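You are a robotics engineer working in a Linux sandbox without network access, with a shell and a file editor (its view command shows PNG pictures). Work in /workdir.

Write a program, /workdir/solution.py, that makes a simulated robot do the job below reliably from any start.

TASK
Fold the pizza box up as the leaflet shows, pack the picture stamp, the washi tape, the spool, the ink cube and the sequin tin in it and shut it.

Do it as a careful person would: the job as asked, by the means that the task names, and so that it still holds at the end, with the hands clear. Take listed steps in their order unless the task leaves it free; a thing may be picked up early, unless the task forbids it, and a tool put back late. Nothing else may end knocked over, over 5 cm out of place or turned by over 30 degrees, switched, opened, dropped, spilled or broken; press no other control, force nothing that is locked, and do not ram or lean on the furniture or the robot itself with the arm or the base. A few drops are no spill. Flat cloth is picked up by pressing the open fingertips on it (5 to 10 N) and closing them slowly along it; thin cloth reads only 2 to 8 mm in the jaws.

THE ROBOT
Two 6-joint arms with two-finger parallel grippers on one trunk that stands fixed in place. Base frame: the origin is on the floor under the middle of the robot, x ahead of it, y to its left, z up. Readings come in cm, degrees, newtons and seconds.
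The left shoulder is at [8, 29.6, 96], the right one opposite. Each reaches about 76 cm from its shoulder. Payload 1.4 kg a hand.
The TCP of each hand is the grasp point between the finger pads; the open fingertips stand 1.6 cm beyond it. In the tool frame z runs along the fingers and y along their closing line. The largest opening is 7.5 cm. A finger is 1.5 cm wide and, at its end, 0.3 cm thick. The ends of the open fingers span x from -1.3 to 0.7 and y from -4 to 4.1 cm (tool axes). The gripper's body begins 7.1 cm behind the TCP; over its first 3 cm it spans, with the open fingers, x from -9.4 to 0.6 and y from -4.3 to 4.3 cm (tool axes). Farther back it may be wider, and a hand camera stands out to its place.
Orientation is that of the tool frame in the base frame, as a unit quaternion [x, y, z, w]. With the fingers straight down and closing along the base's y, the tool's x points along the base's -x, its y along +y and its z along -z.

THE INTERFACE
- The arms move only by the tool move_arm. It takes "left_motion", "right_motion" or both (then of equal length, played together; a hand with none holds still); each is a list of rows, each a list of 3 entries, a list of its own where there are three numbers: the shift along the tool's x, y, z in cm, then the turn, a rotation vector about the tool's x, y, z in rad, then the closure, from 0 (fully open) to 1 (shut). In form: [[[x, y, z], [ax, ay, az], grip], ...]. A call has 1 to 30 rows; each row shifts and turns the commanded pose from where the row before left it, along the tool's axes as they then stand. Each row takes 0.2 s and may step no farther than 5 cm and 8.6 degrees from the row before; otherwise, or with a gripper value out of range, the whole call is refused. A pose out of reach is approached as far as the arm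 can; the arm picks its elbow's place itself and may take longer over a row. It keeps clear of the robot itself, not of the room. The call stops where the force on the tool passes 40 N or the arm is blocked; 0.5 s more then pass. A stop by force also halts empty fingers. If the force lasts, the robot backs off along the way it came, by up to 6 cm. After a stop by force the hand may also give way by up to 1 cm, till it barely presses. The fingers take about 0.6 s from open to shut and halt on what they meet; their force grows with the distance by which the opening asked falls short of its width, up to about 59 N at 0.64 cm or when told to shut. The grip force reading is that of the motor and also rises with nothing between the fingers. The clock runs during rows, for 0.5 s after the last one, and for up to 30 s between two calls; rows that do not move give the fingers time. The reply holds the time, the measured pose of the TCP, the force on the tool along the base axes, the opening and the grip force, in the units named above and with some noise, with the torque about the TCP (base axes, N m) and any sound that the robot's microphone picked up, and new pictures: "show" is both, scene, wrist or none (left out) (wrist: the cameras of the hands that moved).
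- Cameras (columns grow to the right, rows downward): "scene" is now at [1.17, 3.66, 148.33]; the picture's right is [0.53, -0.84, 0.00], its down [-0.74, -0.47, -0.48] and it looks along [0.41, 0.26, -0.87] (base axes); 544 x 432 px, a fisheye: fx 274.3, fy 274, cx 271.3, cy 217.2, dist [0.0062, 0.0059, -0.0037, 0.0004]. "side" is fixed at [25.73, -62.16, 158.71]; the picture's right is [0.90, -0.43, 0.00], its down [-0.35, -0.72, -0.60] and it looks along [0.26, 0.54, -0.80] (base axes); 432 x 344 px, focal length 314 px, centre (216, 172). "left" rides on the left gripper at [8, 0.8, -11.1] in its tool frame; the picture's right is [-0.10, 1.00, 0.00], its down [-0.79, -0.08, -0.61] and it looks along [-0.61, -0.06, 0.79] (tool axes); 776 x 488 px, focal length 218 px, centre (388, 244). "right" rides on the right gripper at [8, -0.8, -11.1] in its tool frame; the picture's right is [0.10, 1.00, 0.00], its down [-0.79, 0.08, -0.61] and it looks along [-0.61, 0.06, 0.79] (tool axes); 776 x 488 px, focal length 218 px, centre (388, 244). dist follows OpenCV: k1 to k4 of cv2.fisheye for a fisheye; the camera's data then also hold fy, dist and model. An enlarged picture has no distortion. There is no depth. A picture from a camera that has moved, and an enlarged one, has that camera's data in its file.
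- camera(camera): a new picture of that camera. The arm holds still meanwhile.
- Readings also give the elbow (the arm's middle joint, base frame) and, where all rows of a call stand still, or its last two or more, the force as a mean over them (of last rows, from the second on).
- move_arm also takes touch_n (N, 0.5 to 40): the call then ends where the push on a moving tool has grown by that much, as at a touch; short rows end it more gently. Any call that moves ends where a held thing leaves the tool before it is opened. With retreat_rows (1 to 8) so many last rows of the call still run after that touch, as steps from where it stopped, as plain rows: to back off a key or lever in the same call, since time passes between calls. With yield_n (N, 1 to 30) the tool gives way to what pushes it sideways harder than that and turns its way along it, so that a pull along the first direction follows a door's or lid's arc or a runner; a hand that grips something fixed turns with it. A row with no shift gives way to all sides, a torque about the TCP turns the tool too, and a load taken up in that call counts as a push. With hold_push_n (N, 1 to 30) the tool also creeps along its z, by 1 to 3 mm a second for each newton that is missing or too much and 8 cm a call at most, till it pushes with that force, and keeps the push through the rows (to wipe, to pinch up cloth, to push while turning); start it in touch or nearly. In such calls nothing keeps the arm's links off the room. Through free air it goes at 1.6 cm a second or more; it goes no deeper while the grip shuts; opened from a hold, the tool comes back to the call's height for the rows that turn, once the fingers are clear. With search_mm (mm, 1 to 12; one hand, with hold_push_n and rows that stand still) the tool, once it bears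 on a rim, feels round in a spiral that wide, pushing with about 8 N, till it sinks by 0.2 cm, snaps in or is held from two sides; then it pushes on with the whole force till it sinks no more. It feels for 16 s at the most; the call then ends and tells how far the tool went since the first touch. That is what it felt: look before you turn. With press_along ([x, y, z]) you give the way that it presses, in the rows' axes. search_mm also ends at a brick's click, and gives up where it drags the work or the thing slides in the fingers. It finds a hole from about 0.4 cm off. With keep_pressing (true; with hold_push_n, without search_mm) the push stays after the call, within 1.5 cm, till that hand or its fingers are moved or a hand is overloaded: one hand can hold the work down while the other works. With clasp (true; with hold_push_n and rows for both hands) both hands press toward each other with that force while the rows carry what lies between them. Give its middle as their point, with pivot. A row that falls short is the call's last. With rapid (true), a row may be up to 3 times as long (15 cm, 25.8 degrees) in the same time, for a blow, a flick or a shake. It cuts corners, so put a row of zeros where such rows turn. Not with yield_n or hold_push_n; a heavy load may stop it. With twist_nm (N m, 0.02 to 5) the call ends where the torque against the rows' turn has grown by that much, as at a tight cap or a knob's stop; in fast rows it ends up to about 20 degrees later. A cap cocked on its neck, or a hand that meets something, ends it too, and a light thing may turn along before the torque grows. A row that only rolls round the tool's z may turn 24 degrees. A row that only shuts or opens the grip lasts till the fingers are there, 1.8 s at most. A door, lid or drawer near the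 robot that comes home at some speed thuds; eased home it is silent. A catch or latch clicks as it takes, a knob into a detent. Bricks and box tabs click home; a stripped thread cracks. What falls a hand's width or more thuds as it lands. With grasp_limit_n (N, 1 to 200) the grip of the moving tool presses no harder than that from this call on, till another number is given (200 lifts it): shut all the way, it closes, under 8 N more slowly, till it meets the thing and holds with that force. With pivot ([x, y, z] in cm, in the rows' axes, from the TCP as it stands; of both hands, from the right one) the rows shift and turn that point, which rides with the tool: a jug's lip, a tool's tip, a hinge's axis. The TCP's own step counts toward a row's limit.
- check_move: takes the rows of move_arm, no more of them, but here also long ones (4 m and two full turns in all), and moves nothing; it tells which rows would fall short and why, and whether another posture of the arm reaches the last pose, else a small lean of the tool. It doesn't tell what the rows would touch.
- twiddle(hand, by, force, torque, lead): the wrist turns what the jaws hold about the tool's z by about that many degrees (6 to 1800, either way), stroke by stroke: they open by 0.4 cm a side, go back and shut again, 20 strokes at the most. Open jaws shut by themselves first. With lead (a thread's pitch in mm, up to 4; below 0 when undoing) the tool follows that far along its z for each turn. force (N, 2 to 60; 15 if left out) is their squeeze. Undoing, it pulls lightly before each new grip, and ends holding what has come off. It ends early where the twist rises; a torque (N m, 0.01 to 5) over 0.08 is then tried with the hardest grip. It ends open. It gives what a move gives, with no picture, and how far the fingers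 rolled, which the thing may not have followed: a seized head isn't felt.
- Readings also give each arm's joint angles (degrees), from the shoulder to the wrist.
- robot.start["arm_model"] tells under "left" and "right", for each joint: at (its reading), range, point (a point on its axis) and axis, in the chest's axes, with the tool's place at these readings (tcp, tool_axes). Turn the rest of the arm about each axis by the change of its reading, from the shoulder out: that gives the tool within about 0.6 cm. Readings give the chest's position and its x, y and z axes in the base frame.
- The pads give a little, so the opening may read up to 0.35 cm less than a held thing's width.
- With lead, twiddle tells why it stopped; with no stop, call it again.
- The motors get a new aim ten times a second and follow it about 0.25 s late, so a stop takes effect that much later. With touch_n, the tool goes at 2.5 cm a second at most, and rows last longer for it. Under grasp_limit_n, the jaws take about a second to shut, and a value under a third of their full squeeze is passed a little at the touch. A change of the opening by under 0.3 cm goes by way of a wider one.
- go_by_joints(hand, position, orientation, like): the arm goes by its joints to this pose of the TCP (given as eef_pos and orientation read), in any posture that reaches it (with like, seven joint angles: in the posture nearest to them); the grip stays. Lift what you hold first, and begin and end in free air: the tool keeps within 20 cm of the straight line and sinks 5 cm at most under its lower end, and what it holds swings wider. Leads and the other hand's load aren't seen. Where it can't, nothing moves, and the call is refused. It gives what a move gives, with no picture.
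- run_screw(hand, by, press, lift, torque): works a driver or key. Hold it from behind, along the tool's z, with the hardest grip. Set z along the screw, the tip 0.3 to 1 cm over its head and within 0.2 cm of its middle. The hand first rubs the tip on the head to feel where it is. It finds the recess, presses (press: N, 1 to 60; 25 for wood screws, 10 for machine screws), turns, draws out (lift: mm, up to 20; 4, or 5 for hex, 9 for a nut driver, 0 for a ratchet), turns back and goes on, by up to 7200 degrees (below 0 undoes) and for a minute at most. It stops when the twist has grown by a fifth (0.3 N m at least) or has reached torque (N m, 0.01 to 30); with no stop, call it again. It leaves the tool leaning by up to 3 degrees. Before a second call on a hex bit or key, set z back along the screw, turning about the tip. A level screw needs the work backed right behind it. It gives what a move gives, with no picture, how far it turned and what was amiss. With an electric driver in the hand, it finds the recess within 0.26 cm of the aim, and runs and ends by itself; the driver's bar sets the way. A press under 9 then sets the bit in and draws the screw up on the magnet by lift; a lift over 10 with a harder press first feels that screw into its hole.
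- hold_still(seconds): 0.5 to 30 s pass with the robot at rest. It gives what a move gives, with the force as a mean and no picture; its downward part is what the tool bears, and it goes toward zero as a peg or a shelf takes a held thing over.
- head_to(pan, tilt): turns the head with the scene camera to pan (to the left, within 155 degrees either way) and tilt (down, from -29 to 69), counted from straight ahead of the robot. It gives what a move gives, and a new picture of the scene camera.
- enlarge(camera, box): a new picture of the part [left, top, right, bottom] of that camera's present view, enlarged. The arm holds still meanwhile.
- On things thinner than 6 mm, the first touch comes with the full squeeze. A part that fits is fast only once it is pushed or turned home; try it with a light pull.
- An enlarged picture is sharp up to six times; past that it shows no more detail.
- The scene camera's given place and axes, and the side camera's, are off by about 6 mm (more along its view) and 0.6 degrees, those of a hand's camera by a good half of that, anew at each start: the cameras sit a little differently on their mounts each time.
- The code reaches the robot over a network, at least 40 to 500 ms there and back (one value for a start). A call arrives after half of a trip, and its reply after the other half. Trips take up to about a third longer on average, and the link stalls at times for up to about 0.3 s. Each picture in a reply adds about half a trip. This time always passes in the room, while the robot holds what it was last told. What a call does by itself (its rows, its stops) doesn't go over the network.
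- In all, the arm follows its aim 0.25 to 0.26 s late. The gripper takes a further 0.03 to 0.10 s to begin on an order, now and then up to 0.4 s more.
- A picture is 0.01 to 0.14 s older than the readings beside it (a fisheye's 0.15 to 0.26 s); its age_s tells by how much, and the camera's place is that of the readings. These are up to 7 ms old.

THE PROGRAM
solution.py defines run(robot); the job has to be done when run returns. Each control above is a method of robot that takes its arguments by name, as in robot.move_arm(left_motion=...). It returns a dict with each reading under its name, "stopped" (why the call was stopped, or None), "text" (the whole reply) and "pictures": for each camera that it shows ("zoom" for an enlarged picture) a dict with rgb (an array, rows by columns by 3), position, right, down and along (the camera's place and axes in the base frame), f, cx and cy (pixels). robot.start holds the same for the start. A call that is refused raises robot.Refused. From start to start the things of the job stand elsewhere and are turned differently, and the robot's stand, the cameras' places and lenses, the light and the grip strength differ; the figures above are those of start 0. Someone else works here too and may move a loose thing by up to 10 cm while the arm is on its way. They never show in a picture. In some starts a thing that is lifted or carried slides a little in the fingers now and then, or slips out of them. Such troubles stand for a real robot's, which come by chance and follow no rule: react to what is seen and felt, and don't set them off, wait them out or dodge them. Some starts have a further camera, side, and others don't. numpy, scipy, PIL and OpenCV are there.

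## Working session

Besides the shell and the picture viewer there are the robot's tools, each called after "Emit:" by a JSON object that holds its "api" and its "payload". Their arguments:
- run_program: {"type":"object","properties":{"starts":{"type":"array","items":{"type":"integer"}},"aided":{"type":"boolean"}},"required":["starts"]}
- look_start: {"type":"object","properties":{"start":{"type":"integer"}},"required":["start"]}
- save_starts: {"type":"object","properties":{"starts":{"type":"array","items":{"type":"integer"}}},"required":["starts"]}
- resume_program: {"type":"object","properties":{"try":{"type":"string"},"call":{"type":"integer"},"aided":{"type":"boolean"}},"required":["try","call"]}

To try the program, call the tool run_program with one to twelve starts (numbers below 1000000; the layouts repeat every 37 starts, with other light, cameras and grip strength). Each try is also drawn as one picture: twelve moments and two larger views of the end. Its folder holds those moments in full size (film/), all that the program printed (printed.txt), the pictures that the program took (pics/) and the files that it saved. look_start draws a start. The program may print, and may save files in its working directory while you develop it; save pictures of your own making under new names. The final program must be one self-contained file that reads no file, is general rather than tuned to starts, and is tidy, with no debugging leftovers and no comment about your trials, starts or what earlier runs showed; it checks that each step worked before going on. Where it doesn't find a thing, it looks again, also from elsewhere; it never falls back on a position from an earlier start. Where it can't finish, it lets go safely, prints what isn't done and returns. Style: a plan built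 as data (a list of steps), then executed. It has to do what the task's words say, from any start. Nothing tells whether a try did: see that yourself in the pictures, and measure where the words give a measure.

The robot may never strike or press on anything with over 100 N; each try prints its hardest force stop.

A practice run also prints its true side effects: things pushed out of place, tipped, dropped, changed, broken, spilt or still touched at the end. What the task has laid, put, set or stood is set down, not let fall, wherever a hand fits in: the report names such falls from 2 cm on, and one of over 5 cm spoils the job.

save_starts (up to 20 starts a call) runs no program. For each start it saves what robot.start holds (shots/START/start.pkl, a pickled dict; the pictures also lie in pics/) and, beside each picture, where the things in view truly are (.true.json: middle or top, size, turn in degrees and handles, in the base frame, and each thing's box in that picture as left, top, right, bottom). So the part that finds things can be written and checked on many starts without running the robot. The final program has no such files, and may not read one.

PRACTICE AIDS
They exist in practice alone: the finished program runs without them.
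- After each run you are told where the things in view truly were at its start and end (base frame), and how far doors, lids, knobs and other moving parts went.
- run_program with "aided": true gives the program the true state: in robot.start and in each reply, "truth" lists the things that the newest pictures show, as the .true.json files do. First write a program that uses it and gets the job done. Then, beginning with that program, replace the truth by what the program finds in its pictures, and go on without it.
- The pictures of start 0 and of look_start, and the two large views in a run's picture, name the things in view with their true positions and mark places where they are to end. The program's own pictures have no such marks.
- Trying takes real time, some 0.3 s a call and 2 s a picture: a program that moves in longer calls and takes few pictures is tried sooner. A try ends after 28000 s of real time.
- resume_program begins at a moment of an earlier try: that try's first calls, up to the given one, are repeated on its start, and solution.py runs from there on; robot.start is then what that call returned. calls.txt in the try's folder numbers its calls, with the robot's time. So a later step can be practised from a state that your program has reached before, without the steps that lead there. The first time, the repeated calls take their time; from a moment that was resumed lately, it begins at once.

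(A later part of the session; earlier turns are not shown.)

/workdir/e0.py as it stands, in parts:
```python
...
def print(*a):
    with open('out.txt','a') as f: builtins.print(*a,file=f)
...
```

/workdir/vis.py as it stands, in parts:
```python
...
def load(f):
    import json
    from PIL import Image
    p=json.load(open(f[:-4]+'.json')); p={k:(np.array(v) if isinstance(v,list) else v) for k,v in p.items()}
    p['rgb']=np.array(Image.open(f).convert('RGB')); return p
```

Emit:
{"api": "run_program", "payload": {"starts": [16,19,34,14,23,9], "aided": true}}

```text
start 16: the program ran to its end; ended at 158 s after 71 calls; force stops 0; side effects: none; picture: runs/099_start16/film.png
truly, at the start (base frame, cm): pizza box middle [46.9, -21.1, 74.1], turned 171.0 degrees; picture stamp middle [63.7, 13.4, 75.9], turned 170.0 degrees; pizza box inside top [46.9, -21.3, 74.3], turned 171.0 degrees; washi tape middle [61.4, 4.5, 75.7], turned 164.0 degrees; spool middle [55.6, 11.0, 76.3], turned 164.0 degrees; ink cube middle [58.0, 20.3, 75.8], turned 155.0 degrees; sequin tin middle [66.3, 22.3, 75.9], turned 164.0 degrees; pizza box right front ear middle [38.2, -8.3, 74.1], turned to -0.0 degrees (shut 90.0, open 0.0); pizza box right side middle [36.3, -19.4, 74.1], turned to -0.0 degrees (shut 90.0, open 0.0); pizza box front wall middle [48.7, -10.1, 74.1], turned to -0.0 degrees (shut 90.0, open 0.0); pizza box wall top middle [49.2, -7.2, 74.1], turned to -0.0 degrees (shut 90.0, open 0.0); pizza box inner wall middle [49.7, -4.4, 74.1], turned to -0.0 degrees (shut 90.0, open 0.0); pizza box right back ear middle [34.5, -30.4, 74.1], turned to 0.0 degrees (shut 90.0, open 0.0); pizza box back wall middle [45.0, -32.2, 74.1], turned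 to -0.0 degrees (shut 90.0, open 0.0); pizza box left front ear middle [59.3, -11.8, 74.1], turned to -0.0 degrees (shut 90.0, open 0.0); pizza box left side middle [57.5, -22.9, 74.1], turned to -0.0 degrees (shut 90.0, open 0.0)
truly, at the end (base frame, cm): pizza box middle [46.9, -21.1, 74.1], turned 171.0 degrees; picture stamp middle [63.7, 13.4, 75.9], turned 170.0 degrees; pizza box inside top [46.9, -21.3, 74.3], turned 171.0 degrees; washi tape middle [61.4, 4.5, 75.7], turned 164.0 degrees; spool middle [55.6, 11.0, 76.3], turned 164.0 degrees; ink cube middle [58.0, 20.3, 75.8], turned 155.0 degrees; sequin tin middle [66.3, 22.3, 75.9], turned 164.0 degrees; pizza box right lid wing middle [33.7, -41.5, 74.1], turned to 0.0 degrees (shut 90.0, open 0.0); pizza box lid middle [43.3, -42.8, 74.1], turned to -0.0 degrees (shut 90.0, open 0.0); pizza box right back ear middle [34.5, -30.4, 74.1], turned to 0.0 degrees (shut 90.0, open 0.0); pizza box lid flap middle [41.6, -52.9, 74.1], turned to 0.0 degrees (shut 90.0, open 0.0); pizza box back wall middle [45.0, -32.2, 74.1], turned to -0.0 degrees (shut 90.0, open 0.0); pizza box left lid wing middle [52.8, -44.7, 74.1], turned to 0.0 degrees (shut 90.0, open 0.0); pizza box right side middle [36.3, -19.4, 74.1], turned to -0.0 degrees (shut 90.0, open 0.0); pizza box left back ear middle [55.6, -33.9, 74.1], turned to 0.0 degrees (shut 90.0, open 0.0); pizza box left side middle [57.5, -22.9, 74.1], turned to -0.0 degrees (shut 90.0, open 0.0)
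truly, parts that move: pizza box right front ear turns from 90 (shut) to 0 (open) degrees: -0 at the start, -0 to -0 on the way, -0 at the end; pizza box right side turns from 90 (shut) to 0 (open) degrees: -0 at the start, -0 to -0 on the way, -0 at the end; pizza box front wall turns from 90 (shut) to 0 (open) degrees: -0 at the start, -0 to -0 on the way, -0 at the end; pizza box wall top turns from 90 (shut) to 0 (open) degrees: -0 at the start, -0 to -0 on the way, -0 at the end; pizza box inner wall turns from 90 (shut) to 0 (open) degrees: -0 at the start, -0 to -0 on the way, -0 at the end; pizza box right back ear turns from 90 (shut) to 0 (open) degrees: 0 at the start, 0 to 0 on the way, 0 at the end; pizza box back wall turns from 90 (shut) to 0 (open) degrees: -0 at the start, -0 to -0 on the way, -0 at the end; pizza box left front ear turns from 90 (shut) to 0 (open) degrees: -0 at the start, -0 to -0 on the way, -0 at the end

start 19: the program ran to its end; ended at 147 s after 71 calls; force stops 0; side effects: none; picture: runs/099_start19/film.png
truly, at the start (base frame, cm): pizza box middle [44.1, -30.7, 74.1], turned -13.0 degrees; picture stamp middle [55.0, 14.4, 75.9], turned 101.0 degrees; pizza box inside top [44.2, -30.5, 74.3], turned -13.0 degrees; washi tape middle [45.9, 13.4, 75.7], turned 95.0 degrees; spool middle [49.8, 21.1, 76.3], turned 95.0 degrees; ink cube middle [59.4, 22.2, 75.8], turned 86.0 degrees; sequin tin middle [64.2, 15.2, 75.9], turned 95.0 degrees; pizza box left back ear middle [36.1, -17.4, 74.1], turned to 0.0 degrees (shut 90.0, open 0.0); pizza box left lid wing middle [39.5, -6.8, 74.1], turned to 0.0 degrees (shut 90.0, open 0.0); pizza box left side middle [33.7, -28.3, 74.1], turned to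 -0.0 degrees (shut 90.0, open 0.0); pizza box back wall middle [46.6, -19.7, 74.1], turned to -0.0 degrees (shut 90.0, open 0.0); pizza box lid middle [48.9, -9.3, 74.1], turned to 0.0 degrees (shut 90.0, open 0.0); pizza box lid flap middle [51.1, 0.7, 74.1], turned to 0.0 degrees (shut 90.0, open 0.0); pizza box left front ear middle [31.2, -39.3, 74.1], turned to -0.0 degrees (shut 90.0, open 0.0); pizza box right lid wing middle [58.4, -11.0, 74.1], turned to 0.0 degrees (shut 90.0, open 0.0); pizza box right back ear middle [57.0, -22.1, 74.1], turned to 0.0 degrees (shut 90.0, open 0.0)
truly, at the end (base frame, cm): pizza box middle [44.1, -30.7, 74.1], turned -13.0 degrees; picture stamp middle [55.0, 14.4, 75.9], turned 101.0 degrees; pizza box inside top [44.2, -30.5, 74.3], turned -13.0 degrees; washi tape middle [45.9, 13.4, 75.7], turned 95.0 degrees; spool middle [49.8, 21.1, 76.3], turned 95.0 degrees; ink cube middle [59.4, 22.2, 75.8], turned 86.0 degrees; sequin tin middle [64.2, 15.2, 75.9], turned 95.0 degrees; pizza box left front ear middle [31.2, -39.3, 74.1], turned to -0.0 degrees (shut 90.0, open 0.0); pizza box wall top middle [41.0, -44.4, 74.1], turned to -0.0 degrees (shut 90.0, open 0.0); pizza box front wall middle [41.7, -41.6, 74.1], turned to -0.0 degrees (shut 90.0, open 0.0); pizza box inner wall middle [40.4, -47.2, 74.1], turned to -0.0 degrees (shut 90.0, open 0.0); pizza box left side middle [33.7, -28.3, 74.1], turned to -0.0 degrees (shut 90.0, open 0.0); pizza box right front ear middle [52.1, -44.0, 74.1], turned to -0.0 degrees (shut 90.0, open 0.0); pizza box left back ear middle [36.1, -17.4, 74.1], turned to 0.0 degrees (shut 90.0, open 0.0); pizza box right side middle [54.6, -33.0, 74.1], turned to -0.0 degrees (shut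 90.0, open 0.0); pizza box back wall middle [46.6, -19.7, 74.1], turned to -0.0 degrees (shut 90.0, open 0.0)
truly, parts that move: pizza box left back ear turns from 90 (shut) to 0 (open) degrees: 0 at the start, 0 to 0 on the way, 0 at the end; pizza box left lid wing turns from 90 (shut) to 0 (open) degrees: 0 at the start, 0 to 0 on the way, 0 at the end; pizza box left side turns from 90 (shut) to 0 (open) degrees: -0 at the start, -0 to -0 on the way, -0 at the end; pizza box back wall turns from 90 (shut) to 0 (open) degrees: -0 at the start, -0 to -0 on the way, -0 at the end; pizza box lid turns from 90 (shut) to 0 (open) degrees: 0 at the start, 0 to 0 on the way, 0 at the end; pizza box lid flap turns from 90 (shut) to 0 (open) degrees: 0 at the start, 0 to 0 on the way, 0 at the end; pizza box left front ear turns from 90 (shut) to 0 (open) degrees: -0 at the start, -0 to -0 on the way, -0 at the end; pizza box right lid wing turns from 90 (shut) to 0 (open) degrees: 0 at the start, 0 to 0 on the way, 0 at the end

start 34: the program ran to its end; ended at 141 s after 71 calls; force stops 0; side effects: none; picture: runs/099_start34/film.png
truly, at the start (base frame, cm): pizza box middle [36.9, -29.0, 74.1], turned -170.0 degrees; picture stamp middle [34.0, 11.2, 75.9], turned -19.0 degrees; pizza box inside top [37.0, -29.2, 74.3], turned -170.0 degrees; washi tape middle [37.7, 19.7, 75.7], turned -25.0 degrees; spool middle [42.5, 12.4, 76.3], turned -25.0 degrees; ink cube middle [38.7, 3.6, 75.8], turned -34.0 degrees; sequin tin middle [30.2, 2.9, 75.9], turned -25.0 degrees; pizza box wall top middle [34.6, -15.1, 74.1], turned to -0.0 degrees (shut 90.0, open 0.0); pizza box inner wall middle [34.1, -12.3, 74.1], turned to -0.0 degrees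 (shut 90.0, open 0.0); pizza box right front ear middle [24.5, -19.7, 74.1], turned to -0.0 degrees (shut 90.0, open 0.0); pizza box front wall middle [35.1, -18.0, 74.1], turned to -0.0 degrees (shut 90.0, open 0.0); pizza box right side middle [26.4, -30.8, 74.1], turned to -0.0 degrees (shut 90.0, open 0.0); pizza box left front ear middle [45.6, -16.2, 74.1], turned to -0.0 degrees (shut 90.0, open 0.0); pizza box left side middle [47.5, -27.2, 74.1], turned to -0.0 degrees (shut 90.0, open 0.0); goods board middle [37.1, 9.8, 74.4], turned -25.0 degrees; pizza box right back ear middle [28.3, -41.8, 74.1], turned to 0.0 degrees (shut 90.0, open 0.0)
truly, at the end (base frame, cm): pizza box middle [36.9, -29.0, 74.1], turned -170.0 degrees; picture stamp middle [34.0, 11.2, 75.9], turned -19.0 degrees; pizza box inside top [37.0, -29.2, 74.3], turned -170.0 degrees; washi tape middle [37.7, 19.7, 75.7], turned -25.0 degrees; spool middle [42.5, 12.4, 76.3], turned -25.0 degrees; ink cube middle [38.7, 3.6, 75.8], turned -34.0 degrees; sequin tin middle [30.2, 2.9, 75.9], turned -25.0 degrees; pizza box right back ear middle [28.3, -41.8, 74.1], turned to 0.0 degrees (shut 90.0, open 0.0); pizza box back wall middle [38.8, -40.1, 74.1], turned to -0.0 degrees (shut 90.0, open 0.0); pizza box right lid wing middle [31.1, -52.6, 74.1], turned to 0.0 degrees (shut 90.0, open 0.0); pizza box right side middle [26.4, -30.8, 74.1], turned to -0.0 degrees (shut 90.0, open 0.0); pizza box lid middle [40.6, -50.7, 74.1], turned to 0.0 degrees (shut 90.0, open 0.0); pizza box left back ear middle [49.4, -38.3, 74.1], turned to 0.0 degrees (shut 90.0, open 0.0); pizza box left lid wing middle [50.2, -49.4, 74.1], turned to 0.0 degrees (shut 90.0, open 0.0); pizza box lid flap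 middle [42.3, -60.7, 74.1], turned to 0.0 degrees (shut 90.0, open 0.0); pizza box left side middle [47.5, -27.2, 74.1], turned to -0.0 degrees (shut 90.0, open 0.0)
truly, parts that move: pizza box wall top turns from 90 (shut) to 0 (open) degrees: -0 at the start, -0 to -0 on the way, -0 at the end; pizza box inner wall turns from 90 (shut) to 0 (open) degrees: -0 at the start, -0 to -0 on the way, -0 at the end; pizza box right front ear turns from 90 (shut) to 0 (open) degrees: -0 at the start, -0 to -0 on the way, -0 at the end; pizza box front wall turns from 90 (shut) to 0 (open) degrees: -0 at the start, -0 to -0 on the way, -0 at the end; pizza box right side turns from 90 (shut) to 0 (open) degrees: -0 at the start, -0 to -0 on the way, -0 at the end; pizza box left front ear turns from 90 (shut) to 0 (open) degrees: -0 at the start, -0 to -0 on the way, -0 at the end; pizza box left side turns from 90 (shut) to 0 (open) degrees: -0 at the start, -0 to -0 on the way, -0 at the end; pizza box right back ear turns from 90 (shut) to 0 (open) degrees: 0 at the start, 0 to 0 on the way, 0 at the end

start 14: the program ran to its end; ended at 151 s after 71 calls; force stops 0; side effects: none; picture: runs/099_start14/film.png
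truly, at the start (base frame, cm): pizza box middle [44.0, -9.5, 74.1], turned 153.0 degrees; picture stamp middle [36.2, 26.5, 75.9], turned -180.0 degrees; pizza box inside top [43.9, -9.7, 74.3], turned 153.0 degrees; washi tape middle [35.5, 17.3, 75.7], turned 174.0 degrees; spool middle [28.6, 22.7, 76.3], turned 174.0 degrees; ink cube middle [29.4, 32.2, 75.8], turned 165.0 degrees; sequin tin middle [37.1, 35.7, 75.9], turned 174.0 degrees; pizza box right side middle [34.4, -4.7, 74.1], turned to -0.0 degrees (shut 90.0, open 0.0); pizza box right back ear middle [29.4, -14.7, 74.1], turned to 0.0 degrees (shut 90.0, open 0.0); pizza box right front ear middle [39.4, 5.3, 74.1], turned to -0.0 degrees (shut 90.0, open 0.0); goods board middle [32.8, 26.8, 74.4], turned 174.0 degrees; pizza box back wall middle [38.9, -19.6, 74.1], turned to -0.0 degrees (shut 90.0, open 0.0); pizza box right lid wing middle [25.3, -25.1, 74.1], turned to 0.0 degrees (shut 90.0, open 0.0); pizza box front wall middle [49.0, 0.5, 74.1], turned to -0.0 degrees (shut 90.0, open 0.0); pizza box wall top middle [50.3, 3.1, 74.1], turned to -0.0 degrees (shut 90.0, open 0.0); pizza box lid middle [34.2, -29.1, 74.1], turned to 0.0 degrees (shut 90.0, open 0.0)
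truly, at the end (base frame, cm): pizza box middle [44.0, -9.5, 74.1], turned 153.0 degrees; picture stamp middle [36.2, 26.5, 75.9], turned -180.0 degrees; pizza box inside top [43.9, -9.7, 74.3], turned 153.0 degrees; washi tape middle [35.5, 17.3, 75.7], turned 174.0 degrees; spool middle [28.6, 22.7, 76.3], turned 174.0 degrees; ink cube middle [29.4, 32.2, 75.8], turned 165.0 degrees; sequin tin middle [37.1, 35.7, 75.9], turned 174.0 degrees; pizza box lid flap middle [29.6, -38.3, 74.1], turned to 0.0 degrees (shut 90.0, open 0.0); pizza box lid middle [34.2, -29.1, 74.1], turned to 0.0 degrees (shut 90.0, open 0.0); goods board middle [32.8, 26.8, 74.4], turned 174.0 degrees; pizza box left lid wing middle [42.7, -33.8, 74.1], turned to 0.0 degrees (shut 90.0, open 0.0); pizza box right lid wing middle [25.3, -25.1, 74.1], turned to 0.0 degrees (shut 90.0, open 0.0); pizza box back wall middle [38.9, -19.6, 74.1], turned to -0.0 degrees (shut 90.0, open 0.0); pizza box left back ear middle [48.5, -24.3, 74.1], turned to 0.0 degrees (shut 90.0, open 0.0); pizza box right back ear middle [29.4, -14.7, 74.1], turned to 0.0 degrees (shut 90.0, open 0.0); pizza box left side middle [53.6, -14.3, 74.1], turned to -0.0 degrees (shut 90.0, open 0.0)
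truly, parts that move: pizza box right side turns from 90 (shut) to 0 (open) degrees: -0 at the start, -0 to -0 on the way, -0 at the end; pizza box right back ear turns from 90 (shut) to 0 (open) degrees: 0 at the start, 0 to 0 on the way, 0 at the end; pizza box right front ear turns from 90 (shut) to 0 (open) degrees: -0 at the start, -0 to -0 on the way, -0 at the end; pizza box back wall turns from 90 (shut) to 0 (open) degrees: -0 at the start, -0 to -0 on the way, -0 at the end; pizza box right lid wing turns from 90 (shut) to 0 (open) degrees: 0 at the start, 0 to 0 on the way, 0 at the end; pizza box front wall turns from 90 (shut) to 0 (open) degrees: -0 at the start, -0 to -0 on the way, -0 at the end; pizza box wall top turns from 90 (shut) to 0 (open) degrees: -0 at the start, -0 to -0 on the way, -0 at the end; pizza box lid turns from 90 (shut) to 0 (open) degrees: 0 at the start, 0 to 0 on the way, 0 at the end

start 23: the program ran to its end; ended at 148 s after 71 calls; force stops 0; side effects: none; picture: runs/099_start23/film.png
truly, at the start (base frame, cm): pizza box middle [46.3, -16.4, 74.1], turned -15.0 degrees; picture stamp middle [50.3, 31.0, 75.9], turned -68.0 degrees; pizza box inside top [46.3, -16.2, 74.3], turned -15.0 degrees; washi tape middle [59.1, 33.7, 75.7], turned -74.0 degrees; spool middle [56.7, 25.3, 76.3], turned -74.0 degrees; ink cube middle [47.6, 22.5, 75.8], turned -83.0 degrees; sequin tin middle [41.5, 28.4, 75.9], turned -74.0 degrees; pizza box left back ear middle [38.8, -2.9, 74.1], turned to 0.0 degrees (shut 90.0, open 0.0); pizza box left side middle [35.9, -13.7, 74.1], turned to -0.0 degrees (shut 90.0, open 0.0); pizza box left lid wing middle [42.5, 7.6, 74.1], turned to 0.0 degrees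 (shut 90.0, open 0.0); pizza box back wall middle [49.1, -5.5, 74.1], turned to -0.0 degrees (shut 90.0, open 0.0); goods board middle [51.3, 27.7, 74.4], turned -74.0 degrees; pizza box left front ear middle [33.1, -24.6, 74.1], turned to -0.0 degrees (shut 90.0, open 0.0); pizza box lid middle [51.8, 4.8, 74.1], turned to 0.0 degrees (shut 90.0, open 0.0); pizza box lid flap middle [54.4, 14.7, 74.1], turned to 0.0 degrees (shut 90.0, open 0.0); pizza box front wall middle [43.5, -27.3, 74.1], turned to -0.0 degrees (shut 90.0, open 0.0)
truly, at the end (base frame, cm): pizza box middle [46.3, -16.4, 74.1], turned -15.0 degrees; picture stamp middle [50.3, 31.0, 75.9], turned -68.0 degrees; pizza box inside top [46.3, -16.2, 74.3], turned -15.0 degrees; washi tape middle [59.1, 33.7, 75.7], turned -74.0 degrees; spool middle [56.7, 25.3, 76.3], turned -74.0 degrees; ink cube middle [47.6, 22.5, 75.8], turned -83.0 degrees; sequin tin middle [41.5, 28.4, 75.9], turned -74.0 degrees; pizza box inner wall middle [42.0, -32.8, 74.1], turned to -0.0 degrees (shut 90.0, open 0.0); pizza box wall top middle [42.8, -30.1, 74.1], turned to -0.0 degrees (shut 90.0, open 0.0); pizza box left front ear middle [33.1, -24.6, 74.1], turned to -0.0 degrees (shut 90.0, open 0.0); pizza box front wall middle [43.5, -27.3, 74.1], turned to -0.0 degrees (shut 90.0, open 0.0); goods board middle [51.3, 27.7, 74.4], turned -74.0 degrees; pizza box right front ear middle [53.8, -30.0, 74.1], turned to -0.0 degrees (shut 90.0, open 0.0); pizza box left side middle [35.9, -13.7, 74.1], turned to -0.0 degrees (shut 90.0, open 0.0); pizza box lid flap middle [54.4, 14.7, 74.1], turned to 0.0 degrees (shut 90.0, open 0.0); pizza box right side middle [56.7, -19.1, 74.1], turned to -0.0 degrees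 (shut 90.0, open 0.0)
truly, parts that move: pizza box left back ear turns from 90 (shut) to 0 (open) degrees: 0 at the start, 0 to 0 on the way, 0 at the end; pizza box left side turns from 90 (shut) to 0 (open) degrees: -0 at the start, -0 to -0 on the way, -0 at the end; pizza box left lid wing turns from 90 (shut) to 0 (open) degrees: 0 at the start, 0 to 0 on the way, 0 at the end; pizza box back wall turns from 90 (shut) to 0 (open) degrees: -0 at the start, -0 to -0 on the way, -0 at the end; pizza box left front ear turns from 90 (shut) to 0 (open) degrees: -0 at the start, -0 to -0 on the way, -0 at the end; pizza box lid turns from 90 (shut) to 0 (open) degrees: 0 at the start, 0 to 0 on the way, 0 at the end; pizza box lid flap turns from 90 (shut) to 0 (open) degrees: 0 at the start, 0 to 0 on the way, 0 at the end; pizza box front wall turns from 90 (shut) to 0 (open) degrees: -0 at the start, -0 to -0 on the way, -0 at the end

start 9: the program ran to its end; ended at 152 s after 71 calls; force stops 0; side effects: none; picture: runs/099_start9/film.png
truly, at the start (base frame, cm): pizza box middle [45.2, -19.1, 74.1], turned 172.0 degrees; picture stamp middle [51.9, 18.2, 75.9], turned 163.0 degrees; pizza box inside top [45.2, -19.2, 74.3], turned 172.0 degrees; washi tape middle [48.5, 9.7, 75.7], turned 157.0 degrees; spool middle [43.5, 16.8, 76.3], turned 157.0 degrees; ink cube middle [47.1, 25.7, 75.8], turned 148.0 degrees; sequin tin middle [55.6, 26.7, 75.9], turned 157.0 degrees; pizza box right front ear middle [36.2, -6.4, 74.1], turned to -0.0 degrees (shut 90.0, open 0.0); pizza box right side middle [34.6, -17.5, 74.1], turned to -0.0 degrees (shut 90.0, open 0.0); pizza box front wall middle [46.8, -7.9, 74.1], turned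 to -0.0 degrees (shut 90.0, open 0.0); pizza box wall top middle [47.2, -5.1, 74.1], turned to -0.0 degrees (shut 90.0, open 0.0); pizza box inner wall middle [47.6, -2.3, 74.1], turned to -0.0 degrees (shut 90.0, open 0.0); pizza box right back ear middle [33.0, -28.6, 74.1], turned to 0.0 degrees (shut 90.0, open 0.0); pizza box back wall middle [43.6, -30.2, 74.1], turned to -0.0 degrees (shut 90.0, open 0.0); pizza box left front ear middle [57.4, -9.5, 74.1], turned to -0.0 degrees (shut 90.0, open 0.0); pizza box left side middle [55.8, -20.6, 74.1], turned to -0.0 degrees (shut 90.0, open 0.0)
truly, at the end (base frame, cm): pizza box middle [45.2, -19.1, 74.1], turned 172.0 degrees; picture stamp middle [51.9, 18.2, 75.9], turned 163.0 degrees; pizza box inside top [45.2, -19.2, 74.3], turned 172.0 degrees; washi tape middle [48.5, 9.7, 75.7], turned 157.0 degrees; spool middle [43.5, 16.8, 76.3], turned 157.0 degrees; ink cube middle [47.1, 25.7, 75.8], turned 148.0 degrees; sequin tin middle [55.6, 26.7, 75.9], turned 157.0 degrees; pizza box right lid wing middle [32.4, -39.7, 74.1], turned to 0.0 degrees (shut 90.0, open 0.0); pizza box lid middle [42.0, -40.8, 74.1], turned to 0.0 degrees (shut 90.0, open 0.0); pizza box right back ear middle [33.0, -28.6, 74.1], turned to 0.0 degrees (shut 90.0, open 0.0); pizza box lid flap middle [40.6, -50.9, 74.1], turned to 0.0 degrees (shut 90.0, open 0.0); pizza box back wall middle [43.6, -30.2, 74.1], turned to -0.0 degrees (shut 90.0, open 0.0); pizza box left lid wing middle [51.6, -42.5, 74.1], turned to 0.0 degrees (shut 90.0, open 0.0); pizza box left back ear middle [54.2, -31.6, 74.1], turned to 0.0 degrees (shut 90.0, open 0.0); pizza box right side middle [34.6, -17.5, 74.1], turned to -0.0 degrees (shut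 90.0, open 0.0); goods board middle [48.8, 19.5, 74.4], turned 157.0 degrees
truly, parts that move: pizza box right front ear turns from 90 (shut) to 0 (open) degrees: -0 at the start, -0 to -0 on the way, -0 at the end; pizza box right side turns from 90 (shut) to 0 (open) degrees: -0 at the start, -0 to -0 on the way, -0 at the end; pizza box front wall turns from 90 (shut) to 0 (open) degrees: -0 at the start, -0 to -0 on the way, -0 at the end; pizza box wall top turns from 90 (shut) to 0 (open) degrees: -0 at the start, -0 to -0 on the way, -0 at the end; pizza box inner wall turns from 90 (shut) to 0 (open) degrees: -0 at the start, -0 to -0 on the way, -0 at the end; pizza box right back ear turns from 90 (shut) to 0 (open) degrees: 0 at the start, 0 to 0 on the way, 0 at the end; pizza box back wall turns from 90 (shut) to 0 (open) degrees: -0 at the start, -0 to -0 on the way, -0 at the end; pizza box left front ear turns from 90 (shut) to 0 (open) degrees: -0 at the start, -0 to -0 on the way, -0 at the end
```

```bash
cd /workdir && N=$(ls -dt runs/*|head -1|cut -c6-8); for d in runs/${N}*; do echo == $d; grep -v '^ L' $d/out.txt; done
```

```text
== runs/099_start14
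R box err [-0.2  0.7  1.2] [array([-1.2,  1.1, -0.5,  2.7, -0.2, -2.6]), array([ 0.3,  0.3, -0.1,  0.1, -1.2, -1. ])] 18 99.9
 spot 71 ink cube [29.8 32.5 74.8] [0.4 0.3]
Traceback (most recent call last):
  File "solution.py", line 2346, in run
    try: main(Counted(robot))
         ~~~~^^^^^^^^^^^^^^^^
  File "solution.py", line 2359, in main
    t.prepare(job);foot=job.goods[t.name][0];turn=t.pick_turn(arm,(90,26))
                                                  ~~~~~~~~~~~^^^^^^^^^^^^^
  File "solution.py", line 1650, in pick_turn
    others = [rim(good, *job.goods[good.name]) for good in GOODS if good is not self.good]
                         ~~~~~~~~~^^^^^^^^^^^
KeyError: 'spool'

== runs/099_start16
R box err [-0.4  0.8  1. ] [array([-1.6,  0.7, -0.3,  4.7,  0.7,  2.7]), array([ 1.8, -0.3,  0.6, -0.1,  1.1, -2.9])] 18 100.9
 spot 71 ink cube [58.4 20.5 74.8] [0.4 0.2]
Traceback (most recent call last):
  File "solution.py", line 2346, in run
    try: main(Counted(robot))
         ~~~~^^^^^^^^^^^^^^^^
  File "solution.py", line 2359, in main
    t.prepare(job);foot=job.goods[t.name][0];turn=t.pick_turn(arm,(90,26))
                                                  ~~~~~~~~~~~^^^^^^^^^^^^^
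  File "solution.py", line 1650, in pick_turn
    others = [rim(good, *job.goods[good.name]) for good in GOODS if good is not self.good]
                         ~~~~~~~~~^^^^^^^^^^^
KeyError: 'spool'

== runs/099_start19
R box err [  0.6   0.6 362. ] [array([-2.8,  0.8,  0.2,  2.5, -3.6, -0.7]), array([ 0.8, -0.3,  0.3, -1.4, -0.7, -3.8])] 18 91.7
 spot 71 ink cube [57.7 22.5 74.8] [-1.7  0.3]
Traceback (most recent call last):
  File "solution.py", line 2346, in run
    try: main(Counted(robot))
         ~~~~^^^^^^^^^^^^^^^^
  File "solution.py", line 2359, in main
    t.prepare(job);foot=job.goods[t.name][0];turn=t.pick_turn(arm,(90,26))
                                                  ~~~~~~~~~~~^^^^^^^^^^^^^
  File "solution.py", line 1650, in pick_turn
    others = [rim(good, *job.goods[good.name]) for good in GOODS if good is not self.good]
                         ~~~~~~~~~^^^^^^^^^^^
KeyError: 'spool'

== runs/099_start23
R box err [  0.4   0.7 361.2] [array([-0.5,  0.5,  0. ,  0.9,  1.3, -2. ]), array([ 0.9, -0.1,  0.1, -1.2,  0.4,  0.7])] 18 93.3
 spot 71 ink cube [46.7 22.6 74.8] [-0.9  0.1]
Traceback (most recent call last):
  File "solution.py", line 2346, in run
    try: main(Counted(robot))
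         ~~~~^^^^^^^^^^^^^^^^
  File "solution.py", line 2359, in main
    t.prepare(job);foot=job.goods[t.name][0];turn=t.pick_turn(arm,(90,26))
                                                  ~~~~~~~~~~~^^^^^^^^^^^^^
  File "solution.py", line 1650, in pick_turn
    others = [rim(good, *job.goods[good.name]) for good in GOODS if good is not self.good]
                         ~~~~~~~~~^^^^^^^^^^^
KeyError: 'spool'

== runs/099_start34
R box err [  1.5   0.  360. ] [array([-1.7, -0.4,  1.2, -1.9, -2.3,  1.6]), array([ 0. , -0.6,  0.2, -3.6, -0.6,  0.4])] 18 92.8
 spot 71 ink cube [38.9  3.4 74.8] [ 0.2 -0.2]
Traceback (most recent call last):
  File "solution.py", line 2346, in run
    try: main(Counted(robot))
         ~~~~^^^^^^^^^^^^^^^^
  File "solution.py", line 2359, in main
    t.prepare(job);foot=job.goods[t.name][0];turn=t.pick_turn(arm,(90,26))
                                                  ~~~~~~~~~~~^^^^^^^^^^^^^
  File "solution.py", line 1650, in pick_turn
    others = [rim(good, *job.goods[good.name]) for good in GOODS if good is not self.good]
                         ~~~~~~~~~^^^^^^^^^^^
KeyError: 'spool'

== runs/099_start9
R box err [-0.7 -1.1 -1.8] [array([ 1.2,  0.3,  0. , -1.6, -0.7, -2. ]), array([-0.7,  0.3,  0.2,  2.6,  2.8,  0.2])] 18 100.5
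 spot 71 ink cube [46.6 27.3 74.8] [-0.5  1.6]
Traceback (most recent call last):
  File "solution.py", line 2346, in run
    try: main(Counted(robot))
         ~~~~^^^^^^^^^^^^^^^^
  File "solution.py", line 2359, in main
    t.prepare(job);foot=job.goods[t.name][0];turn=t.pick_turn(arm,(90,26))
                                                  ~~~~~~~~~~~^^^^^^^^^^^^^
  File "solution.py", line 1650, in pick_turn
    others = [rim(good, *job.goods[good.name]) for good in GOODS if good is not self.good]
                         ~~~~~~~~~^^^^^^^^^^^
KeyError: 'spool'
```

```bash
cd /workdir && cat > t26.py <<'E'
import pickle,glob,sys,numpy as np
np.set_printoptions(precision=2,suppress=True,linewidth=170)
for d in sorted(glob.glob(f'runs/{sys.argv[1]}*')):
    D=pickle.load(open(d+'/data.pkl','rb'))
    print(d)
    for i,x in enumerate(D):
        if len(sys.argv)>2 or i>=18:
            T={t['name']:t for t in x['truth']}.get('pizza box')
            b=x['box'];e=np.array([b['x'],b['y'],b['yaw']])-(*T['centre'][:2],T['yaw']) if T else np.zeros(3)
            e[2]=(e[2]+180)%360-180
            print(' ',i,x['arm'][0],x['joints'].round(0),'res',x['error']-x['model'],'box',e,round(x['match']['all'],2))
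E
python3 t26.py 099; python3 t26.py 099_start9 1
```

```text
runs/099_start14
  18 r [ 34.  41.  72.  67.  91. -73.] res [ 0.06  0.03  0.09 -0.03 -0.02 -0.02] box [-0.28  0.65  1.27] 0.92
  19 r [30. 48. 61. 61. 90. 76.] res [-0.05  0.04  0.02 -0.18  0.18 -0.05] box [-0.2   0.62  1.27] 0.97
  20 r [  9.  17. 109.  54.  91. -25.] res [ 0.04  0.08  0.09  0.26 -0.16 -0.02] box [-0.27  0.57  1.2 ] 0.92
  21 r [28. 32. 88. 60. 91. 28.] res [ 0.01  0.03  0.09 -0.02 -0.07 -0.08] box [-0.25  0.59  1.28] 0.9
  22 l [42. 55. 46. 65. 89. 78.] res [-0.08 -0.14  0.1   0.14 -0.24  0.06] box [-0.18  0.72  1.19] 0.96
  23 l [ 42.  47.  62.  58.  91. -72.] res [ 0.04 -0.14  0.11 -0.11 -0.13  0.11] box [-0.27  0.78  1.17] 0.92
  24 l [62. 60. 43. 44. 89. 30.] res [-0.07  0.11 -0.29  0.05 -0.4   0.2 ] box [-0.17  0.59  1.23] 0.98
  25 l [ 57.  58.  40.  69.  90. -25.] res [ 0.03 -0.01 -0.02 -0.2  -0.15  0.03] box [-0.25  0.66  1.3 ] 0.91
runs/099_start16
  18 r [ 18.  38.  78.  64.  89. -71.] res [ 0.09 -0.01  0.17 -0.29 -0.   -0.05] box [-0.52  0.78  1.07] 0.88
  19 r [18. 49. 59. 72. 89. 78.] res [ 0.06 -0.02  0.04 -0.18 -0.07 -0.11] box [-0.52  0.79  1.18] 0.9
  20 r [-14.  38.  76.  65.  89. -24.] res [ 0.02  0.04  0.09  0.46 -0.26 -0.08] box [-0.51  0.74  1.23] 0.87
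  21 r [ 4. 30. 90. 60. 89. 29.] res [-0.01  0.04  0.13  0.3  -0.18  0.03] box [-0.49  0.72  1.14] 0.94
  22 l [48. 55. 55. 34. 87. 74.] res [-0.13 -0.05  0.   -0.04  0.05 -0.11] box [-0.35  0.77  1.26] 0.95
  23 l [ 50.  51.  58.  46.  91. -78.] res [ 0.03 -0.05 -0.05 -0.28 -0.08  0.05] box [-0.47  0.79  1.2 ] 0.92
  24 l [61. 77. 34.  4. 87. 26.] res [ 0.04  0.1  -0.15  0.21  0.09  0.25] box [-0.49  0.66  0.94] 0.98
  25 l [ 62.  49.  71.  15.  91. -31.] res [ 0.08  0.05 -0.1  -0.07 -0.08  0.11] box [-0.55  0.67  0.99] 0.99
runs/099_start19
  18 r [  5.  31.  89.  62.  91. -70.] res [ 0.05 -0.02  0.09  0.17 -0.03  0.05] box [0.58 0.65 1.96] 0.88
  19 r [-22.  30.  91.  61.  91.  77.] res [ 0.12  0.06  0.04  0.43 -0.39  0.07] box [0.49 0.57 1.86] 0.98
  20 r [ 27.  43.  69.  60.  91. -23.] res [-0.05 -0.05 -0.07 -0.12  0.   -0.08] box [0.61 0.66 1.87] 1.0
  21 r [ 2. 55. 48. 78. 91. 31.] res [ 0.03 -0.01  0.01  0.03 -0.33 -0.08] box [0.55 0.64 1.93] 0.98
  22 l [56. 62. 49. 26. 90. 77.] res [-0.12  0.03 -0.13 -0.09 -0.32 -0.14] box [0.68 0.61 2.08] 0.94
  23 l [ 69.  70.  54.  -7.  97. -77.] res [ 0.01  0.17 -0.38  0.42  0.24 -0.05] box [0.59 0.46 2.07] 0.92
  24 l [44. 44. 72. 31. 92. 29.] res [-0.05 -0.11 -0.15 -0.34 -0.35 -0.1 ] box [0.64 0.67 2.07] 0.97
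  25 l [ 56.  57.  63.   7.  95. -27.] res [-0.03  0.09 -0.2   0.03  0.2  -0.05] box [0.65 0.51 2.04] 0.94
runs/099_start23
  18 r [ 24.  41.  73.  67.  90. -75.] res [0.01 0.02 0.15 0.19 0.04 0.07] box [0.34 0.65 1.15] 0.94
  19 r [-0. 30. 90. 60. 90. 73.] res [ 0.04  0.08  0.09 -0.15 -0.2   0.05] box [0.31 0.58 1.11] 0.9
  20 r [ 38.  54.  52.  56.  90. -28.] res [-0.02 -0.06 -0.14 -0.11 -0.03 -0.01] box [0.35 0.68 1.13] 0.99
  21 r [18. 52. 53. 66. 89. 27.] res [ 0.04 -0.04 -0.04 -0.23 -0.03 -0.1 ] box [0.31 0.69 1.26] 1.0
  22 l [44. 62. 37. 60. 87. 77.] res [-0.11  0.03  0.03  0.12 -0.3   0.07] box [0.41 0.66 1.16] 0.96
  23 l [ 60.  66.  35.  48.  90. -74.] res [ 0.    0.11 -0.24  0.2   0.21  0.05] box [0.35 0.57 1.14] 0.93
  24 l [28. 42. 71. 45. 88. 29.] res [-0.06 -0.08 -0.13 -0.58 -0.56 -0.03] box [0.41 0.72 1.17] 0.99
  25 l [ 45.  58.  46.  46.  90. -26.] res [-0.06 -0.   -0.02 -0.35  0.01 -0.06] box [0.44 0.67 1.19] 0.95
runs/099_start34
  18 r [  9.  18. 108.  58.  90. -72.] res [-0.03 -0.09 -0.04 -0.17  0.06 -0.02] box [1.52 0.1  0.01] 0.93
  19 r [ 12.  19. 108.  58.  91.  72.] res [ 0.01 -0.13 -0.04 -0.3   0.04 -0.03] box [1.5  0.18 0.05] 0.96
  20 r [-24.  42.  72.  70.  90. -27.] res [ 0.05  0.01  0.04  0.35 -0.14  0.01] box [ 1.45  0.09 -0.09] 0.97
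  21 r [-14.  17. 110.  56.  91.  25.] res [ 0.03 -0.04  0.1   0.26  0.01 -0.03] box [ 1.45  0.13 -0.05] 0.94
  22 l [58. 65. 37. 49. 90. 74.] res [-0.17  0.05 -0.16 -0.04 -0.07 -0.12] box [1.62 0.08 0.08] 0.96
  23 l [ 64.  51.  58.  52.  94. -77.] res [ 0.09  0.   -0.03 -0.21 -0.39  0.09] box [1.43 0.11 0.02] 0.95
  24 l [65. 57. 59.  5. 90. 27.] res [-0.08  0.1  -0.28  0.4   0.01  0.09] box [1.56 0.01 0.04] 0.96
  25 l [ 70.  56.  67.   8.  94. -30.] res [ 0.01  0.15 -0.35  0.08 -0.08 -0.08] box [ 1.51 -0.08  0.25] 0.97
runs/099_start9
  18 r [ 21.  32.  87.  58.  87. -74.] res [ 0.08  0.02  0.07  0.1  -0.07  0.08] box [-0.78 -1.11 -1.88] 0.82
  19 r [21. 44. 67. 66. 88. 74.] res [ 0.09 -0.04  0.09 -0.21  0.08 -0.05] box [-0.83 -1.06 -1.72] 0.87
  20 r [-12.  32.  88.  58.  87. -27.] res [ 0.03  0.07  0.    0.02 -0.31  0.04] box [-0.8  -1.15 -1.75] 0.85
  21 r [ 7. 25. 98. 55. 87. 26.] res [ 0.04  0.04  0.01 -0.06 -0.24  0.1 ] box [-0.82 -1.15 -1.85] 0.91
  22 l [46. 50. 64. 37. 88. 77.] res [-0.1  -0.04 -0.02  0.21 -0.07 -0.1 ] box [-0.73 -1.12 -1.76] 0.96
  23 l [ 49.  47.  65.  49.  92. -73.] res [-0.04 -0.03 -0.09 -0.05  0.12 -0.01] box [-0.74 -1.11 -1.81] 0.9
  24 l [60. 69. 50.  2. 89. 31.] res [-0.03  0.09 -0.26  0.28 -0.04  0.13] box [-0.74 -1.22 -1.94] 0.97
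  25 l [ 60.  59.  45.  47.  92. -26.] res [ 0.    0.06 -0.22 -0.03  0.04  0.06] box [-0.76 -1.22 -1.91] 0.96
runs/099_start9
  0 r [11. 38. 78. 64. 90. 18.] res [-0.1   0.14  0.06 -3.15  2.08  0.11] box [ 0.07  0.49 -1.1 ] 0.93
  1 r [23. 48. 67. 41. 88.  0.] res [-0.02 -0.14 -0.1  -0.83  0.16 -0.33] box [-0.97  0.08 -0.45] 0.99
  2 r [ 28.  30. 114.  -8.  91. -55.] res [ 0.03 -0.07 -0.22 -0.24  0.35 -0.06] box [-1.03 -0.15 -0.22] 0.92
  3 r [ 6. 67. 39. 63. 58. 46.] res [-0.17  0.05 -0.03 -0.37  0.4   0.01] box [-0.97 -0.29 -0.4 ] 0.97
  4 r [ 28.   7. 123.  54. 116. -17.] res [ 0.1   0.01 -0.06  0.75 -0.42 -0.06] box [-1.11 -0.2  -0.47] 0.81
  5 r [ 39.  67.  40.  62. 116. -46.] res [-0.03 -0.08  0.04 -0.17 -0.26  0.05] box [-0.96  0.02 -0.52] 0.98
  6 r [-18.  12. 117.  52.  58.  21.] res [ 0.05  0.1  -0.12 -0.21 -0.65  0.05] box [-1.02 -0.12 -0.49] 0.86
  7 r [ 6. 67. 40. 62. 58. 45.] res [-0.11  0.02  0.06 -0.3   0.26 -0.05] box [-0.88 -0.11 -0.52] 0.97
  8 r [ 28.  29. 116. -10.  91. -56.] res [ 0.05 -0.08 -0.18 -0.22  0.24 -0.  ] box [-1.01 -0.01 -0.43] 0.9
  9 l [ 56.  50.  68.  22.  91. -19.] res [-0.12 -0.02 -0.08 -0.56 -1.5  -0.38] box [-0.01  0.1   0.99] 0.93
  10 l [54. 50. 73. 16. 90.  2.] res [-0.07 -0.07  0.05 -0.3  -0.54 -0.26] box [-0.69 -0.81 -1.44] 0.97
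  11 l [26. 43. 70. 65. 61. 40.] res [ 0.12 -0.04  0.29  0.06 -0.61  0.37] box [-0.86 -0.93 -1.72] 0.93
  12 l [ 42.  45.  86.   8.  93. -54.] res [ 0.02  0.03  0.02 -0.33  0.   -0.14] box [-0.76 -1.   -1.58] 0.98
  13 l [ 64.  47.  72.  53. 120.  14.] res [-0.07 -0.08 -0.04 -0.02 -0.14  0.02] box [-0.68 -0.9  -1.79] 0.84
  14 l [ 37.  30. 113.  -4.  87.  58.] res [0.04 0.01 0.16 0.3  0.2  0.24] box [-0.74 -1.11 -1.92] 0.97
  15 l [ 52.  68.  42.  29.  93. -55.] res [ 0.04  0.08 -0.15 -0.11  0.36 -0.27] box [-0.74 -1.2  -1.74] 0.91
  16 l [26. 43. 71. 64. 61. 40.] res [ 0.05 -0.1   0.18  0.35 -0.39  0.1 ] box [-0.74 -1.06 -1.92] 0.92
  17 l [ 48.  30. 114.  -4.  94. -54.] res [ 0.07  0.05  0.04 -0.21  0.5  -0.25] box [-0.77 -1.17 -1.62] 0.91
  18 r [ 21.  32.  87.  58.  87. -74.] res [ 0.08  0.02  0.07  0.1  -0.07  0.08] box [-0.78 -1.11 -1.88] 0.82
  19 r [21. 44. 67. 66. 88. 74.] res [ 0.09 -0.04  0.09 -0.21  0.08 -0.05] box [-0.83 -1.06 -1.72] 0.87
  20 r [-12.  32.  88.  58.  87. -27.] res [ 0.03  0.07  0.    0.02 -0.31  0.04] box [-0.8  -1.15 -1.75] 0.85
  21 r [ 7. 25. 98. 55. 87. 26.] res [ 0.04  0.04  0.01 -0.06 -0.24  0.1 ] box [-0.82 -1.15 -1.85] 0.91
  22 l [46. 50. 64. 37. 88. 77.] res [-0.1  -0.04 -0.02  0.21 -0.07 -0.1 ] box [-0.73 -1.12 -1.76] 0.96
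  23 l [ 49.  47.  65.  49.  92. -73.] res [-0.04 -0.03 -0.09 -0.05  0.12 -0.01] box [-0.74 -1.11 -1.81] 0.9
  24 l [60. 69. 50.  2. 89. 31.] res [-0.03  0.09 -0.26  0.28 -0.04  0.13] box [-0.74 -1.22 -1.94] 0.97
  25 l [ 60.  59.  45.  47.  92. -26.] res [ 0.    0.06 -0.22 -0.03  0.04  0.06] box [-0.76 -1.22 -1.91] 0.96
```

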